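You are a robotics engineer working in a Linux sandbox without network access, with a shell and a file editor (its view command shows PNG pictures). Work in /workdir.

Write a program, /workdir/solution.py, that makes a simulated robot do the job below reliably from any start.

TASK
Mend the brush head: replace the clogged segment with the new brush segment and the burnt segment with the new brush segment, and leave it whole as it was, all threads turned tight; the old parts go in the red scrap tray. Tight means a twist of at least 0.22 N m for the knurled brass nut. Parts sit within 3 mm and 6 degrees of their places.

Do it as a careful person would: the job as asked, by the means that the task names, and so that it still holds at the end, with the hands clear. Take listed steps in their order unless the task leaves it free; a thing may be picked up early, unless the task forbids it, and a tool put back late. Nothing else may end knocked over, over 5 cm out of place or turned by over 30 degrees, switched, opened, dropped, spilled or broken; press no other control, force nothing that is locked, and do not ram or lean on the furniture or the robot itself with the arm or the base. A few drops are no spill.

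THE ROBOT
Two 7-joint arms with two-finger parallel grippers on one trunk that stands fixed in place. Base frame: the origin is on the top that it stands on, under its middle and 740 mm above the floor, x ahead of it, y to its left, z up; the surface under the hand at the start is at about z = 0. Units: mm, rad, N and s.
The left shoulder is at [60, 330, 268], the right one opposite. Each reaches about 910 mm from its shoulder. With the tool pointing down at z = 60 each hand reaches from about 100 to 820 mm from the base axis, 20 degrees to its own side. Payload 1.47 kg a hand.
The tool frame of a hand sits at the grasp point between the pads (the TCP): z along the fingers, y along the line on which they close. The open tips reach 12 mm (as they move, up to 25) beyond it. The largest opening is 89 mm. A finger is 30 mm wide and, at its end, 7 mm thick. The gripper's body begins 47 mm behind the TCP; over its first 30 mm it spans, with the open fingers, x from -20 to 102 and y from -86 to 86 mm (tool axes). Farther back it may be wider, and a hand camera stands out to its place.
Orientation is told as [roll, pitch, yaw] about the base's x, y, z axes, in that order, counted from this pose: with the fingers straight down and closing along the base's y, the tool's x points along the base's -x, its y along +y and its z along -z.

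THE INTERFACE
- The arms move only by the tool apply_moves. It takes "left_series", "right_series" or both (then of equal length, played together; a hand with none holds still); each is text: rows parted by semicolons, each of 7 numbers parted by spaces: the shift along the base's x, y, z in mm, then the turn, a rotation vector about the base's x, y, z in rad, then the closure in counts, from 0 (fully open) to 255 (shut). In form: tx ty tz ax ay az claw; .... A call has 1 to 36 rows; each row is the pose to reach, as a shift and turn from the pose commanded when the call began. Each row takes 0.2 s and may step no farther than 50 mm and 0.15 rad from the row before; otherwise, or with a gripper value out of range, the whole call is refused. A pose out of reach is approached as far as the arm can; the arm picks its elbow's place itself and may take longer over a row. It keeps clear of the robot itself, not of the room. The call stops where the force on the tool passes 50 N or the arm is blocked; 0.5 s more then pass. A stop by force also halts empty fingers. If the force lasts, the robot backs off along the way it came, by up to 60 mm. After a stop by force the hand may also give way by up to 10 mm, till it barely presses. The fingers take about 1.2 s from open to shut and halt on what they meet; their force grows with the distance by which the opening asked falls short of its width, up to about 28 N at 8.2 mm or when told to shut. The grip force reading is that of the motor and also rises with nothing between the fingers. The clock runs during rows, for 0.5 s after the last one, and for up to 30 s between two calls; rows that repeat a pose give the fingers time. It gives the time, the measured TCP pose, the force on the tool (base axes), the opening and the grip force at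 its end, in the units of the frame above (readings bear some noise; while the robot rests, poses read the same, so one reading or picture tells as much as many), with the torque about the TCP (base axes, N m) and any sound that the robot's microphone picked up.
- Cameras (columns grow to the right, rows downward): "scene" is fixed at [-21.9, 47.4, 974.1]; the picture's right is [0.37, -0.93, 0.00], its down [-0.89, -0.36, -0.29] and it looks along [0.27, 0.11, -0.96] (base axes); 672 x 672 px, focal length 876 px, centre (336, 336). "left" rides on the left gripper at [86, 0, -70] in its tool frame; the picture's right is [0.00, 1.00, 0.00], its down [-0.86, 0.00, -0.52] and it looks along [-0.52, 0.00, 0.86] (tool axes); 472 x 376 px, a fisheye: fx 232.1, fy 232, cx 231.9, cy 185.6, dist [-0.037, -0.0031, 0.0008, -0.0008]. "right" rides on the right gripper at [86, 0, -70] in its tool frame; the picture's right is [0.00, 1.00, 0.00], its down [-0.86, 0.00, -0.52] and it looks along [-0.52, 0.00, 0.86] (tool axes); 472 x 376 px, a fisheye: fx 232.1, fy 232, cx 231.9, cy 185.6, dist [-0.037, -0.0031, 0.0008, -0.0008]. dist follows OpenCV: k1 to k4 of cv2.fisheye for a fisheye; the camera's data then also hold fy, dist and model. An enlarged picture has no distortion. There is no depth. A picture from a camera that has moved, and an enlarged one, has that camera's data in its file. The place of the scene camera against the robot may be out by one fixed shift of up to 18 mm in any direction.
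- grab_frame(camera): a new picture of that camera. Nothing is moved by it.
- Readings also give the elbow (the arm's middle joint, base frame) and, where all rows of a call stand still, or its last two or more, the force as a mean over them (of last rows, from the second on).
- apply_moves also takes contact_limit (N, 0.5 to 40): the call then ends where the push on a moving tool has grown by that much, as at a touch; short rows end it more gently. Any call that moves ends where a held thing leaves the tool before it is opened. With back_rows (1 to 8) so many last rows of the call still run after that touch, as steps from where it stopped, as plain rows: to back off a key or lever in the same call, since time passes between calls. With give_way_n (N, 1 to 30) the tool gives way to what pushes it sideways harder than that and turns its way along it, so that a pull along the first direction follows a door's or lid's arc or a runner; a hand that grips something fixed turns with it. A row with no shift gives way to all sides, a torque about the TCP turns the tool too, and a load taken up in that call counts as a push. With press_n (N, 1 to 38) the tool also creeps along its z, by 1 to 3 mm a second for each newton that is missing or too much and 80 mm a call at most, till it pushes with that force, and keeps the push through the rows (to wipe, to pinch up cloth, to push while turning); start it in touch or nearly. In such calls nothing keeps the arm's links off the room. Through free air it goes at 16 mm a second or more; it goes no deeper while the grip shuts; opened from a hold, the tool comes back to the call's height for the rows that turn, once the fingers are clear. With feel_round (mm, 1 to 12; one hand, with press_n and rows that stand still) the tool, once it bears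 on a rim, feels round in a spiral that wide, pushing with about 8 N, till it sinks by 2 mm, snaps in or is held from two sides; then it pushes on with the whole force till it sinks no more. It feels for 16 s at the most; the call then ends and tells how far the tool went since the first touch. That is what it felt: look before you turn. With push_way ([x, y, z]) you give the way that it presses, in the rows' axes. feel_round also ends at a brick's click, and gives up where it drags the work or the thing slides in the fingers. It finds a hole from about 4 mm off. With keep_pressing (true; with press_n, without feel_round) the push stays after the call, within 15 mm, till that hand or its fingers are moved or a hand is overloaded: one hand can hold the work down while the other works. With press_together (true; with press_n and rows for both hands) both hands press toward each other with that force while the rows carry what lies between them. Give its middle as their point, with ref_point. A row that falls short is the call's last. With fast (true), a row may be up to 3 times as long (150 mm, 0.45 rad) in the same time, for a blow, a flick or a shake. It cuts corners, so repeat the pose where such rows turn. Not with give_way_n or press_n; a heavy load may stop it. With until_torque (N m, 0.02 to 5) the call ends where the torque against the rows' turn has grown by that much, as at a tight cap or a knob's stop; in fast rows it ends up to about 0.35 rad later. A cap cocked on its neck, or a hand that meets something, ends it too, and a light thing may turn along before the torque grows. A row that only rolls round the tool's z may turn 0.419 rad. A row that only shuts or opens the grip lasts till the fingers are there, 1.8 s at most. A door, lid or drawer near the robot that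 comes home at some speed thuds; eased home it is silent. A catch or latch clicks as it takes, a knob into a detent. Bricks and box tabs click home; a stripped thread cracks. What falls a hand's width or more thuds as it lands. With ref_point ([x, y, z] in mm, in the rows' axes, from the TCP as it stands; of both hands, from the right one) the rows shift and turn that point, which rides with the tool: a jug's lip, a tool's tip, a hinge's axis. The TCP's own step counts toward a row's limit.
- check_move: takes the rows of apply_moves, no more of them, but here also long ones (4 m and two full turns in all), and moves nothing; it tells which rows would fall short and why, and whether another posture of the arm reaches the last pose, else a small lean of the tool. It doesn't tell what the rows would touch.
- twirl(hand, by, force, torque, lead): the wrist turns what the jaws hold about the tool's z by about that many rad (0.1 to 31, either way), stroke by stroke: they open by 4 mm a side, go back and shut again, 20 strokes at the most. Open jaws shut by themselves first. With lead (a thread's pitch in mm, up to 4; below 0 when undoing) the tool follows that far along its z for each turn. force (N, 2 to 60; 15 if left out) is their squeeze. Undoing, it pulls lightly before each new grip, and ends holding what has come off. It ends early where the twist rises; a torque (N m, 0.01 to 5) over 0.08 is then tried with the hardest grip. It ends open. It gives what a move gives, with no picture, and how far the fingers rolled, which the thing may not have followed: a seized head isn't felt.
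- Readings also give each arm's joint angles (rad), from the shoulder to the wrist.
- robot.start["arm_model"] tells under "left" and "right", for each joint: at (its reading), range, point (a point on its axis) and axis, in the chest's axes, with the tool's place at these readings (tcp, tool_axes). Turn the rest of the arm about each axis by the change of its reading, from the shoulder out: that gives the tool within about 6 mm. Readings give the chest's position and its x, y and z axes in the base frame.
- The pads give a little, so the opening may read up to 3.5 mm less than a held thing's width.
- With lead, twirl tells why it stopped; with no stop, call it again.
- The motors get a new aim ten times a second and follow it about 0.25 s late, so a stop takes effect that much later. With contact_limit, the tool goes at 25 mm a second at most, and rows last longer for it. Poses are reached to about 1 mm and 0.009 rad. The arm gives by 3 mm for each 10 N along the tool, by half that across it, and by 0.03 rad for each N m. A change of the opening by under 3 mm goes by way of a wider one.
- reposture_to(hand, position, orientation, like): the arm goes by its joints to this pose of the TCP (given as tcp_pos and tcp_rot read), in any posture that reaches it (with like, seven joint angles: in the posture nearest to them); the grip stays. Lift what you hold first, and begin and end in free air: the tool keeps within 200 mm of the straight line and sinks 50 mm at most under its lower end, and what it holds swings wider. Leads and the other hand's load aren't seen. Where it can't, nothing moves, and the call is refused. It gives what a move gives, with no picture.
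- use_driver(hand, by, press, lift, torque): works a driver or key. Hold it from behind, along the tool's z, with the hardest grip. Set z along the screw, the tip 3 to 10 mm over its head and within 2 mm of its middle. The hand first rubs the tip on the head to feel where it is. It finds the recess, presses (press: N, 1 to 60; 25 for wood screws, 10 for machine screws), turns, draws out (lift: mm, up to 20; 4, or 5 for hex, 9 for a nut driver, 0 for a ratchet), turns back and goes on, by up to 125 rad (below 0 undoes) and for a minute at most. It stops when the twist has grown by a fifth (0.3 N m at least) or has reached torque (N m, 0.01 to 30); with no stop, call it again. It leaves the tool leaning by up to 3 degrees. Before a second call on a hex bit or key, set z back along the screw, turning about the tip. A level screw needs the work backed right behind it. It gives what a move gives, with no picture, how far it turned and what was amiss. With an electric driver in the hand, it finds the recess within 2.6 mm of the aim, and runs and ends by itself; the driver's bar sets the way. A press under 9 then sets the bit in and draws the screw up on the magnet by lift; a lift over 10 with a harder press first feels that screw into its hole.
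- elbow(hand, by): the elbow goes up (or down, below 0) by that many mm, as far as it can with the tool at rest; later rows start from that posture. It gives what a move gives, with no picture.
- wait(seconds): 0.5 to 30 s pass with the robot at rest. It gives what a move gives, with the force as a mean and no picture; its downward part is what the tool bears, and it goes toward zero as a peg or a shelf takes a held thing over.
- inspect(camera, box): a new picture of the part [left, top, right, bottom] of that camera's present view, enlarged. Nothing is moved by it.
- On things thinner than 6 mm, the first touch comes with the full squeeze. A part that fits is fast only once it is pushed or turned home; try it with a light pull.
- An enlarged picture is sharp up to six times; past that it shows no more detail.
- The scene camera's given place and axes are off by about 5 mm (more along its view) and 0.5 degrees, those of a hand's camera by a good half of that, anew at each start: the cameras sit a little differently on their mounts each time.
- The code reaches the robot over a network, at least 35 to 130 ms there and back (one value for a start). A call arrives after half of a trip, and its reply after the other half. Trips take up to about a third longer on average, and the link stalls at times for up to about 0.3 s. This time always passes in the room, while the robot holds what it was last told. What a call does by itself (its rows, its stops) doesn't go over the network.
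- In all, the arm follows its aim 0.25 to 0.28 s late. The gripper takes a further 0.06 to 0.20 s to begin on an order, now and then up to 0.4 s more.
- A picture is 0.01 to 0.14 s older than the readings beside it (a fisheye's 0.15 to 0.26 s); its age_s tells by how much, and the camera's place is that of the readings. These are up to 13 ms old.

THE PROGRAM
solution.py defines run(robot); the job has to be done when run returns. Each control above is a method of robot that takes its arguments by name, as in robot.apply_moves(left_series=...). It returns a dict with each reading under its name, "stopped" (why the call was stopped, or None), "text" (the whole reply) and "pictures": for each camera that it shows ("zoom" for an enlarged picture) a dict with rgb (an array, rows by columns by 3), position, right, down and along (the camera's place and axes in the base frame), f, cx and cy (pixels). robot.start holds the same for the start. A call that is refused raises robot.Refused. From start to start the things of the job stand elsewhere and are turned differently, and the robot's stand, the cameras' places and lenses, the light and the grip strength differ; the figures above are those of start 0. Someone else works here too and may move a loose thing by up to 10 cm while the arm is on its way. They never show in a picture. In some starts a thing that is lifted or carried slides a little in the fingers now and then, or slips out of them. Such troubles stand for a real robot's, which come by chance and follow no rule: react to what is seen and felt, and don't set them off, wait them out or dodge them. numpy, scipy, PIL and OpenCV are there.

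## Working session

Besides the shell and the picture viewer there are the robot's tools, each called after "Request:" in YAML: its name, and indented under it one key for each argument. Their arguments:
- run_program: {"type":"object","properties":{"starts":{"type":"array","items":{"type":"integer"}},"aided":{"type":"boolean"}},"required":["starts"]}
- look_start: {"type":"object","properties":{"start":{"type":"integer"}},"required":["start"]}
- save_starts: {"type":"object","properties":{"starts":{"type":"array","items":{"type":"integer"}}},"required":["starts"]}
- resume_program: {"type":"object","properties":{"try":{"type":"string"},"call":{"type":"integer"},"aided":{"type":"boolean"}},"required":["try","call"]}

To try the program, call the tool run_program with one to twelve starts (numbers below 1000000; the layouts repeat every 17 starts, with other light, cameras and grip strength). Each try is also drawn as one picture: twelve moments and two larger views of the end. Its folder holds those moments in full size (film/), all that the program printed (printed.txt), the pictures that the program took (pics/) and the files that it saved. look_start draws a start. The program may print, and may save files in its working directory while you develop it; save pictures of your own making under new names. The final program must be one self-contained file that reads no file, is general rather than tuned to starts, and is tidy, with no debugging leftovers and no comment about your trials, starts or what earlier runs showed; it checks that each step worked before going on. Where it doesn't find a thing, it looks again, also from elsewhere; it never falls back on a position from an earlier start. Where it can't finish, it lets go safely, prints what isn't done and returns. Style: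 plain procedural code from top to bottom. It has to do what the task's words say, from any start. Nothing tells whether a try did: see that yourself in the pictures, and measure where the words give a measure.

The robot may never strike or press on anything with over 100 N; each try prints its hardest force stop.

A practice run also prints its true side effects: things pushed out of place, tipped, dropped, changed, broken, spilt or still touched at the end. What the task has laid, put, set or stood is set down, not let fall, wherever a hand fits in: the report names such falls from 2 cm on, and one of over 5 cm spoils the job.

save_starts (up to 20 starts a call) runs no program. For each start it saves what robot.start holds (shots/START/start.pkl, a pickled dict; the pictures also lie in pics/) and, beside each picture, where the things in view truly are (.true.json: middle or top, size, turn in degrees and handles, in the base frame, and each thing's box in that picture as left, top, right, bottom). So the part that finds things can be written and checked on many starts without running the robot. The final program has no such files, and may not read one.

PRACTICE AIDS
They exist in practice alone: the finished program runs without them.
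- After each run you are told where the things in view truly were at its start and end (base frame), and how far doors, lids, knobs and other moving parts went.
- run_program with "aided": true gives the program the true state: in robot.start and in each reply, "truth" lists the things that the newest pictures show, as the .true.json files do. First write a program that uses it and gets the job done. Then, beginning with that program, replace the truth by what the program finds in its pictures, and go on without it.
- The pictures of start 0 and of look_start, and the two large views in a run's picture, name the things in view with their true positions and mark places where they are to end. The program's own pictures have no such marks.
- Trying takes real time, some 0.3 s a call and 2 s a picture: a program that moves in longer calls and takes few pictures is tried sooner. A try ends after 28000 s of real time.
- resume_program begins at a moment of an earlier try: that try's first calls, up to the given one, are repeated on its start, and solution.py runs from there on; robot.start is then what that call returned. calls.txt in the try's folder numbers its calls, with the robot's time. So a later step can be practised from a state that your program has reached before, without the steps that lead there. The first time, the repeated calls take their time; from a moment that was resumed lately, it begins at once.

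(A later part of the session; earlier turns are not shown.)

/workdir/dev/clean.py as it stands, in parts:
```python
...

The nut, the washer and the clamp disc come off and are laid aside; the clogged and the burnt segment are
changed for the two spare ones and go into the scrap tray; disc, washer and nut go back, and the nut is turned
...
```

View /workdir/pics/a.png

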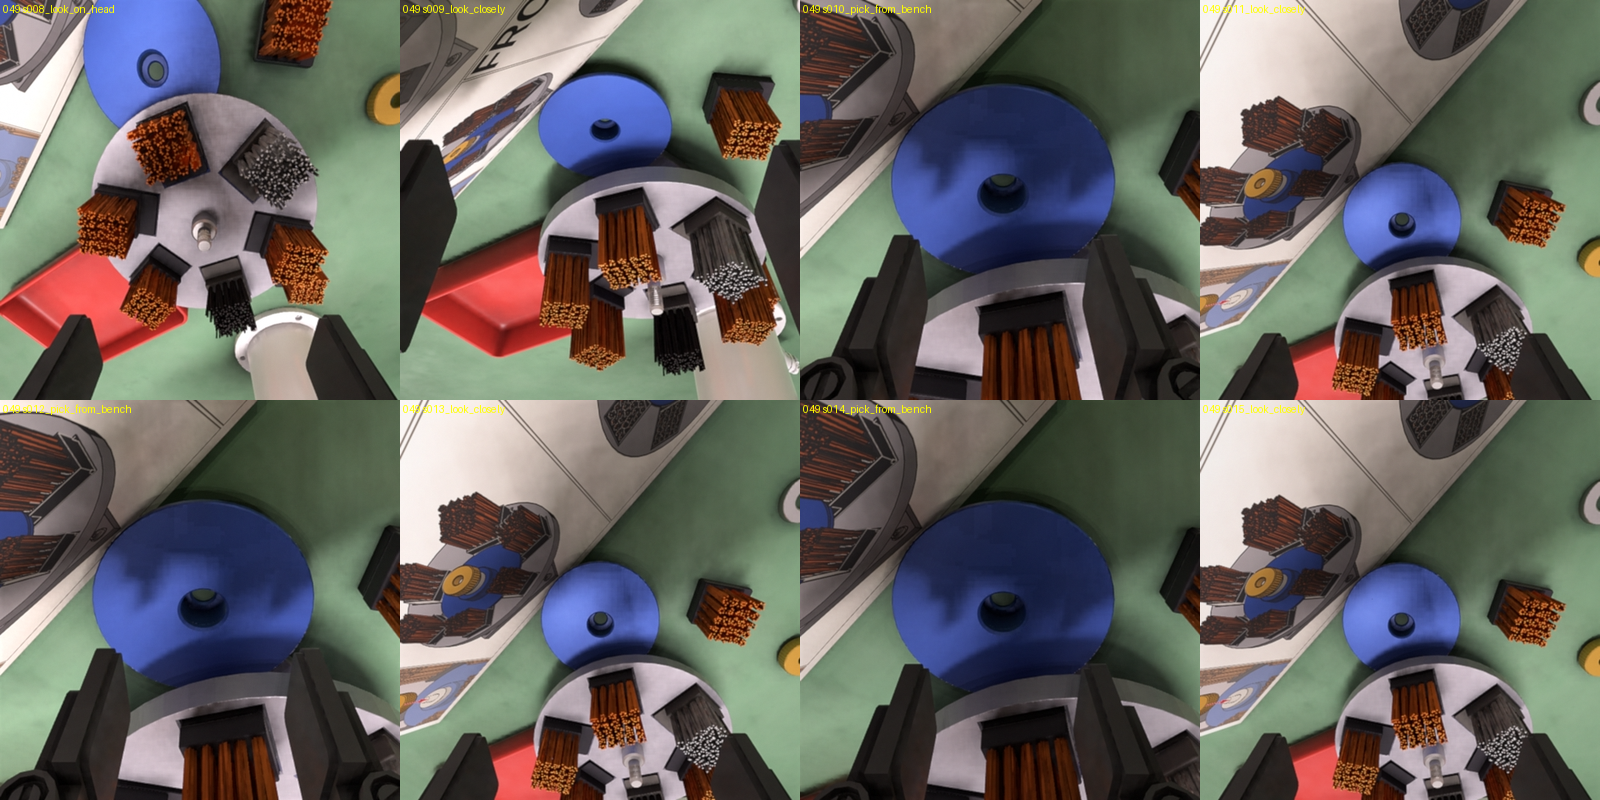

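```bash
cd /workdir/runs; echo natural:; for f in 0[1-4]*/printed.txt; do s=${f%/*}; n=${s#*start}; [ $n -lt 5000 ] && grep -H "slipped" $f; done | sed 's/.printed.txt:/ /' | cut -c1-100 | awk '{k=$1; $1=""; a[k]=a[k] ";" $0} END{for(k in a) print k, a[k]}' | sed 's/Looking again, as the//g; s/slipped out of the fingers.//g; s/; *The/;/g' | sort | cut -c1-150; echo; for r in $(grep -l "FORCED DROP clamp\|clamp disc slipped" 0*/log.txt); do echo "$r: $(grep -E 'FORCED DROP clamp|go_to_best Dropped the clamp|lay_aside Dropped the clamp|put_on_stud Dropped the clamp|find_on_head clamp|close_on clamp' $r | cut -c1-75 | sed 's/ \+/ /g; s/clamp disc//; s/\[[^]]*\]\?//' | tr '\n' ';' | cut -c1-330)"; done
```

```text
natural:
021_start17 ; the washer slipped out of the fingers
021_start25 ; the washer slipped out of the fingers
024_start17 ; raise Dropped(f"the {state['held']['name']} ); <run_path>.Dropped: the brass nut  raise Dropped(f"the {state['held']['name']} ); <run_pa
024_start25 ;  washer 
024_start47 ;  washer ;  washer ;  washer 
026_start51 ;  washer ;  clamp disc 
026_start54 ;  washer 
026_start65 ;  washer 
038_start103 ;  good segment 
038_start113 ;  good segment 

026_start51/log.txt:  204 close_on  True op 40.00 ; 541 close_on  True op 40.10 ; 548 ! put_on_stud Dropped the  slipped out of the fingers; 574 find_on_head  None ((clamp disc, (176.00, 131.00, 10.00)));
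036_start6003/log.txt:  251 close_on  True op 39.60 ; 254 FORCED DROP   r 0.46; 284 find_on_head   TRUE-err [0.9, 0.7] z6; 302 close_on  True op 39.80 ; 304 FORCED DROP   r 0.95; 337 find_on_head   TRUE-err [0.7, 1.5] z6; 349 close_on  True op 39.90 ; 788 close_on  True op 39.00 ;
036_start6004/log.txt:  215 close_on  True op 40.20 ; 219 FORCED DROP   r 5.03; 245 find_on_head   TRUE-err [3.6, 9.0] z; 262 close_on  True op 39.90 ; 295 find_on_head   TRUE-err [1.6, 3.4] z; 312 close_on  True op 39.80 ; 682 close_on  True op 39.60 ;
036_start6007/log.txt:  191 close_on  True op 39.30 ; 427 close_on  True op 38.30 ; 431 FORCED DROP   r 250.; 449 close_on  True op 38.90 ; 692 close_on  True op 39.20 ;
049_start6018/log.txt:  199 close_on  True op 40.10 ; 203 FORCED DROP   r 79.69; 230 find_on_head  None ();
```

```bash
cd /workdir; ls; ls dev; cat dev/build.sh; wc -l solution.py dev/head.py dev/motion.py dev/vision.py dev/find.py dev/plan.py dev/job.py
```

```text
dev
pics
runs
shots
solution.py
start0
summ.py
bak1
bak2
bak3
base.py
build.sh
clean.py
collect.py
crop.py
debug.py
drops.py
exp1.py
exp2.py
exp3.py
exp4.py
exp5.py
exp6.py
exp7.py
exp8.py
exp9.py
expa.py
find.py
head.py
job.py
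lay.py
lg.sh
mont.py
motion.py
motion_old.py
off.py
parts.py
pk.py
plan.py
plans.txt
show.sh
skel.py
studstat.py
sub.py
sum.sh
t.py
t10.py
t11.py
t2.py
t3.py
t4.py
t5.py
t6.py
t7.py
t8.py
t9.py
vision.py
#!/bin/sh
# build.sh [extra files]: joins the pieces into solution.py
cd /workdir/dev && cat head.py motion.py vision.py find.py plan.py job.py > /workdir/dev/clean.py && cat clean.py "$@" > /workdir/solution.py && python3 -m py_compile /workdir/solution.py && rm -rf /workdir/__pycache__
  1832 solution.py
   177 dev/head.py
   212 dev/motion.py
   248 dev/vision.py
   169 dev/find.py
   153 dev/plan.py
   752 dev/job.py
  3543 total
```

```bash
cd /workdir/dev; cat head.py motion.py
```

```text
"""Mend the brush head.

The nut, the washer and the clamp disc come off and are laid aside; the clogged and the burnt segment are
changed for the two spare ones and go into the scrap tray; disc, washer and nut go back, and the nut is turned
tight. A pose is [x, y, z, roll, pitch, yaw] in the base frame; a part's pose is that of the middle of its
underside (for a segment: under its bristles, with x pointing from toe to heel).
"""
import warnings
from functools import lru_cache
from itertools import product

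import cv2
import numpy as np
from scipy.ndimage import distance_transform_edt, gaussian_filter1d
from scipy.optimize import least_squares
from scipy.spatial.transform import Rotation

warnings.filterwarnings("ignore", "Gimbal lock")
state = {}


class Trouble(Exception):
    """A step cannot be finished."""


class Dropped(Trouble):
    """The part at work has slipped out of the hand, or is not where it was let go."""


class HemmedIn(Trouble):
    """A loose part is not to be seen, or the fingers cannot get at it."""


class OutOfReach(Trouble):
    """The arm cannot get there from its present posture."""


# ---------------------------------------------------------------- geometry
def wrap(angle):
    return (angle + np.pi) % (2 * np.pi) - np.pi


def unit(angle):
    return np.array([np.cos(angle), np.sin(angle)])


def gap(a, b):
    return np.linalg.norm(np.asarray(a[:2]) - b[:2])


def at(xy, z, yaw=0.0, pitch=0.0):
    return np.array([xy[0], xy[1], z, 0.0, pitch, yaw])


def at_height(pose, z):
    return np.r_[pose[:2], z, pose[3:]]


def turn_of(angles):
    return Rotation.from_euler("xyz", angles).as_matrix()


def frame(pose):
    return np.r_[np.c_[turn_of(pose[3:]), pose[:3]], [[0, 0, 0, 1]]]


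def pose_of(matrix):
    return np.r_[matrix[:3, 3], Rotation.from_matrix(matrix[:3, :3]).as_euler("xyz")]


def placed(points, pose):
    return points @ turn_of(pose[3:]).T + pose[:3]


def ring(radius, *heights):
    return np.array([[*radius * unit(a), z] for z in heights for a in np.arange(72) * np.pi / 36])


def brick(x0, x1, y0, y1, *heights):
    return np.array([[x, y, z] for x in (x0, x1) for y in (y0, y1) for z in heights], float)


# ---------------------------------------------------------------- the parts (mm)
NUT, BOSS = np.r_[ring(17, 5, 15), ring(16, 4, 16)], ring(11, 0, 4)
WASHER, WASHER_FACE = np.r_[ring(14, 0.6, 7.4), ring(13.4, 0, 8)], ring(13.8, 7.6)
DISC, HUB = ring(48.4, 2.2, 4.7), ring(20, 0, 18)
FOOT, BLOCK = brick(-28, 16, -17, 17, 1, 8), brick(-16, 16, -17, 17, 8, 18)
BRISTLES, WORN_BRISTLES = brick(-15.5, 15.5, -15.5, 15.5, 18, 52), brick(-14, 14, -15.5, 15.5, 18, 49)
TRAY = np.r_[brick(-85, 85, -65, 65, 35), brick(-77, 77, -57, 57, 0)]
PLATTER_TOP, POCKET_FLOOR, STUD_TOP, BRISTLE_TOP, TRAY_FLOOR, TRAY_TOP = 52.0, 46.0, 89.0, 99.0, 4.0, 35.0
PLATTER_RADIUS, POCKET_RADIUS, THREAD_PITCH, TIGHT_TWIST = 88.6, 66.0, 1.5, 0.22
PLATTER, STUD = ring(PLATTER_RADIUS, PLATTER_TOP), ring(6, PLATTER_TOP, STUD_TOP)
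WHOLE_HEAD = np.r_[ring(PLATTER_RADIUS + 1, 42, PLATTER_TOP), ring(82, BRISTLE_TOP)]
POCKET = brick(-29.5, 17.5, -18.5, 18.5, PLATTER_TOP)

# pieces: convex solids with their colours; outline: the solid whose edges are fitted, the shade they show in and its
# colour; mirrors: the share of its height that takes on the colour of what it lies on; width: between the pads;
# hold: the TCP over its underside; home: its underside's height on the head.
ROUND = {"round": True, "worn": False, "mirrors": 0.0}
SEGMENT = {"round": False, "mirrors": 0.0, "radius": 33, "top": 53, "width": 32, "hold": 47.0, "home": POCKET_FLOOR}
WORN = {**SEGMENT, "worn": True, "pieces": [(WORN_BRISTLES, "grey"), (BLOCK, "grey"), (FOOT, "grey")]}
KINDS = {
    "brass nut": {**ROUND, "pieces": [(NUT, "brass"), (BOSS, "brass")], "outline": (NUT, "redness", "brass"),
                  "radius": 17, "top": 16, "width": 33, "hold": 26.0, "home": 80.0},
    "washer": {**ROUND, "pieces": [(WASHER, "grey")], "outline": (WASHER_FACE, "brightness", "grey"), "mirrors": 0.65,
               "radius": 14, "top": 8, "width": 28, "hold": 25.9, "home": 72.0},
    "clamp disc": {**ROUND, "pieces": [(DISC, "blue"), (HUB, "blue")], "outline": (DISC, "blueness", "blue"),
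                   "radius": 49, "top": 18, "width": 39, "hold": 29.8, "home": 54.0},
    "good segment": {**SEGMENT, "worn": False, "pieces": [(BRISTLES, "orange"), (BLOCK, "dark"), (FOOT, "dark")]},
    "clogged segment": WORN,
    "burnt segment": WORN,
}


def new_part(name, pose, place):
    """place is "head" (in its seat), "astray" (loose on the head), "bench", "hand" or "tray".

    "known" says whether the pose is good enough to grip by, "fallen" whether it may lie any way up; "scores" adds
    up how well each way fitted since it was last touched, and "spoilt" lists the grips that have failed since."""
    part = {**KINDS[name], "name": name, "pose": pose, "seat": pose.copy() if place == "head" else None,
            "place": place, "known": place == "head", "fallen": False, "rest": np.eye(4), "scores": 0.0, "spoilt": []}
    state["parts"].append(part)
    return part


def pocket_pose(index):
    yaw = state["head"][5] + index * np.pi / 3
    return at(state["head"][:2] + POCKET_RADIUS * unit(yaw), POCKET_FLOOR, yaw)


def corners_of(part):
    return np.concatenate([solid for solid, _ in part["pieces"]])


def middle_of(part, pose):
    return placed(np.array([0, 0, 0.56 * part["top"]]), pose)


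def outward(xy):
    x, y = xy[:2] - state["head"][:2]
    return np.arctan2(y, x)


def under_rim(part):
    """How far a part on the bench reaches in under the platter."""
    return PLATTER_RADIUS - min(gap(corner, state["head"]) for corner in placed(corners_of(part), part["pose"]))


def is_nut(part):
    return part["name"] == "brass nut"


def is_small(part):
    return part["radius"] < 20


def upright(part):
    return turn_of(part["pose"][3:])[2, 2] > 0.9


def finger_solids(opening):
    """What the fingers and their links may hide, in the frame of a hand's pose."""
    return [brick(-15, 15, side * opening / 2, side * (opening / 2 + thickness), low, high)
            for side in (-1, 1) for thickness, low, high in ((8, -24.5, 0), (16, -6, 20), (40, 20, 50))]


@lru_cache
def hand_points(opening):
    """Points on fingers and links, under the camera (at -x) and round the wrist, in the frame of a hand's pose."""
    backs = {6: (7.5, 15, 21, 32), 15: (7.5, 7.5, 12, 32)}
    fingers = [[x, side * (opening / 2 + out), z] for x in (-15, -6, 6, 15) for side in (-1, 1)
               for z in np.linspace(-24.5, 31.5, 9) for out in (0, np.interp(z, (-24.5, -14, 14, 31), backs[abs(x)]))]
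    links = [[x, share * (70 + 0.18 * opening), 47] for x in (-15, 15) for share in np.linspace(-1, 1, 9)]
    camera = [[x, y, 47] for x in np.linspace(-102, 20, 9) for y in np.linspace(-22, 22, 4)]
    return np.r_[fingers, links, camera, ring(44, 77)[::3], ring(55, 150, 270)[::4]]


# ---------------------------------------------------------------- moving the hand at work
SHOULDER = {"left": np.array([60.0, 330.0]), "right": np.array([60.0, -330.0])}
OTHER = {"left": "right", "right": "left"}
MIRROR = {"left": 1.0, "right": -1.0}
FULL_OPENING, NEAR_REACH, FAR_REACH, TRAVEL_HEIGHT, WRIST_RANGE = 89.0, 205.0, 695.0, 162.0, 2.5


def reading(name):
    return np.array(state["reply"][f"{state['hand']}_{name}"], float)


def measured():
    return np.r_[reading("tcp_pos"), reading("tcp_rot")]


def aim():
    return state["aim"][state["hand"]]


def set_aim(pose):
    state["aim"][state["hand"]] = np.array(pose, float)


def bearing(xy, hand=None):
    x, y = xy[:2] - SHOULDER[hand or state["hand"]]
    return np.arctan2(y, x)


def span(xy, hand=None):
    return gap(xy, SHOULDER[hand or state["hand"]])


def wrist(pose, hand=None):
    """The last joint's angle at a pose; 0 has the camera on the side away from the shoulder."""
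    return wrap(pose[5] - bearing(pose, hand) + np.pi)


def with_wrist(xy, z, angle):
    return at(xy, z, bearing(xy) + np.pi + angle)


def series(poses):
    rows, last = [], np.zeros(3)
    for pose in poses:
        turn = Rotation.from_matrix(turn_of(pose[3:]) @ turn_of(aim()[3:]).T).as_rotvec()
        axis = turn / max(np.linalg.norm(turn), 1e-9)
        last = turn + 2 * np.pi * round((last - turn) @ axis / (2 * np.pi)) * axis
        numbers = " ".join(f"{v:.4f}" for v in np.r_[pose[:3] - aim()[:3], last])
        rows.append(f"{numbers} {state['claw'][state['hand']]}")
    return {f"{state['hand']}_series": "; ".join(rows)}


def pause(seconds=0.5):
    state["reply"] = state["robot"].wait(seconds=seconds)


def play(poses, **options):
    """Send the hand through the poses; returns why it stopped early, or None."""
    while len(poses):
        origin, batch, poses = aim(), poses[:36], poses[36:]
        state["reply"] = state["robot"].apply_moves(**series(batch), **options)
        stop = state["reply"]["stopped"] or ("out of reach" if "out of reach" in state["reply"]["text"] else None)
        if stop and "contact_limit" in options:
            set_aim(at_height(origin, measured()[2]))
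        else:
            set_aim(measured() if stop or "press_n" in options else batch[-1])
        if state["held"] and (reading("opening") < state["held"]["pinch"] - 8 or "left the" in (stop or "")):
            name, state["held"] = state["held"]["name"], None
            raise Dropped(f"the {name} slipped out of the fingers")
        if stop:
            return stop
    return None


def path(start, goal, shares):
    """Poses between two poses, round the arm's own foot and within the wrist's range."""
    first, last = wrist(start), wrist(goal)
    if start is aim():
        joint = MIRROR[state["hand"]] * reading("joint angles")[6]
        first = joint + wrap(first - joint)
    if abs(last) > 2.9 and abs(wrap(last - first)) < 0.5:
        last = first + wrap(last - first)
    change = goal - start
    change[5] = last - first + wrap(bearing(goal) - bearing(start))
    nearest = min(span(start), span(goal), 300.0)
    poses = [start + share * change for share in shares]
    for pose in poses:
        pose[:2] = SHOULDER[state["hand"]] + unit(bearing(pose)) * max(span(pose), nearest)
    return poses


def move(goal, step=22.0):
    """An eased move through free air."""
    for _ in range(2):
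        rates = 30 * np.diff(path(aim(), goal, np.linspace(0, 1, 31)), axis=0)
        count = 3 + int(max(np.linalg.norm(rates[:, :3], axis=1).max() / step, np.linalg.norm(rates[0, 3:]) / 0.075))
        s = np.minimum(np.arange(1, count + 2) / count, 1)
        stop = play(path(aim(), goal, s ** 3 * (10 - 15 * s + 6 * s * s)))
        if stop is None:
            drift = measured() - aim()
            return set_aim(aim() + 0.25 * np.r_[drift[:3], wrap(drift[3:])])
        if stop != "out of reach":
            raise Trouble(f"the {state['hand']} hand was stopped on its way: {stop}")
    raise OutOfReach(f"the {state['hand']} hand cannot reach where it has to go")


def move_z(z, step=22.0):
    move(at_height(aim(), z), step)


def rise():
    """Leave the way the hand came, up to the height at which it travels."""
    while state["way_out"]:
        move(state["way_out"].pop())
    if aim()[2] < TRAVEL_HEIGHT - 3:
        move_z(TRAVEL_HEIGHT, 14.0)


def climb(z):
    """Go high up, drawing the arm in or setting the hand upright if it is stretched or has the other arm over it."""
    rise()
    if aim()[2] < z - 3:
        routes = []
        for angles, radius in product((aim()[3:], (0, 0, aim()[5])), (500, 300)):
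            top = np.r_[SHOULDER[state["hand"]] + unit(bearing(aim())) * min(span(aim()), radius), z, angles]
            routes.append([top] if radius == 500 else [at_height(top, aim()[2]), top])
        for waypoint in next(filter(reachable, routes), routes[-1]):
            move(waypoint)


def settle(goal, tolerance=0.8):
    """Nudge the hand until it reads the place asked for, unless something is in its way."""
    for _ in range(8):
        error = goal[:3] - measured()[:3]
        if np.linalg.norm(error * [1, 1, 0.8]) < tolerance or np.linalg.norm(reading("ft_force")) > 8:
            break
        play([aim() + np.r_[0.6 * error, 0, 0, 0]])


def feel(z, limit=4.0, slow=np.inf):
    """Go straight up or down to z, slowly over the last `slow` mm; True if a touch ended the move."""
    way, left, poses = np.sign(z - aim()[2]), abs(z - aim()[2]), []
    while left > 0:
        left = max(0.0, left - (2.0 if left <= slow else 5.0))
        poses.append(at_height(aim(), z - way * left))
    return bool(play(poses, contact_limit=limit))


def slide(xy):
    """Go level to xy, or until the hand touches something."""
    poses = np.linspace(aim(), np.r_[xy[:2], aim()[2:]], 2 + int(gap(xy, aim()) / 3))
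    play(poses[1:], contact_limit=6.0)
    set_aim(np.r_[measured()[:2], aim()[2:]])


def feel_round():
    """Slide the held part about under a light push until it sinks in."""
    play([aim()] * 3, press_n=10, feel_round=4)
    play([aim() + [0, 0, 2, 0, 0, 0]] * 2)


def jaws(opening):
    claw = int(round(255 * (1 - opening / FULL_OPENING)))
    if claw != state["claw"][state["hand"]]:
        state["claw"][state["hand"]] = claw
        play([aim()] * 2)


def reachable(goals):
    poses, start = [], aim()
    for goal in goals:
        poses += path(start, goal, np.linspace(0, 1, 8)[1:])
        start = poses[-1]
    return "fall short" not in state["robot"].check_move(**series(poses))["text"]


def swing(direction, radius, z, joint=0.0):
    """Go by the joints to a pose with the elbow straight above the arm's line."""
    hand, robot = state["hand"], state["robot"]
    like = [-MIRROR[hand] * direction, -0.3, 0.0, 1.9, 0.0, 1.6, MIRROR[hand] * joint]
    goal = at(SHOULDER[hand] + radius * unit(direction), z, wrap(joint + direction - np.pi))
    order = {"hand": hand, "position": goal[:3].tolist(), "orientation": goal[3:].tolist(), "like": like}
    try:
        state["reply"] = robot.reposture_to(**order)
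    except robot.Refused:
        robot.elbow(hand=hand, by=200)
        state["reply"] = robot.reposture_to(**order)
    set_aim(measured() if state["reply"]["stopped"] else goal)
    if state["reply"]["stopped"]:
        raise Trouble(f"the {hand} arm was stopped on its way: {state['reply']['stopped']}")


def take_turn(hand):
    """Draw the other arm out of the way and bring this one over the bench."""
    head = state["head"]
    state["hand"] = OTHER[hand]
    climb(400)
    if span(head) < 290:
        swing(MIRROR[state["hand"]] * 2.77, 450, 400)
    else:
        swing(bearing(head), 220, 540, MIRROR[state["hand"]] * 1.5)
    state["hand"] = hand
    climb(400)
    swing(bearing(head), np.clip(span(head) - 60, 280, 500), 420, -np.pi / 2)


def use(hand):
    """Make this the hand at work; its arm is also posed anew if a slanted grip has left the wrist flipped over."""
    if state["hand"] != hand or reading("joint angles")[5] < 0:
        take_turn(hand)
```

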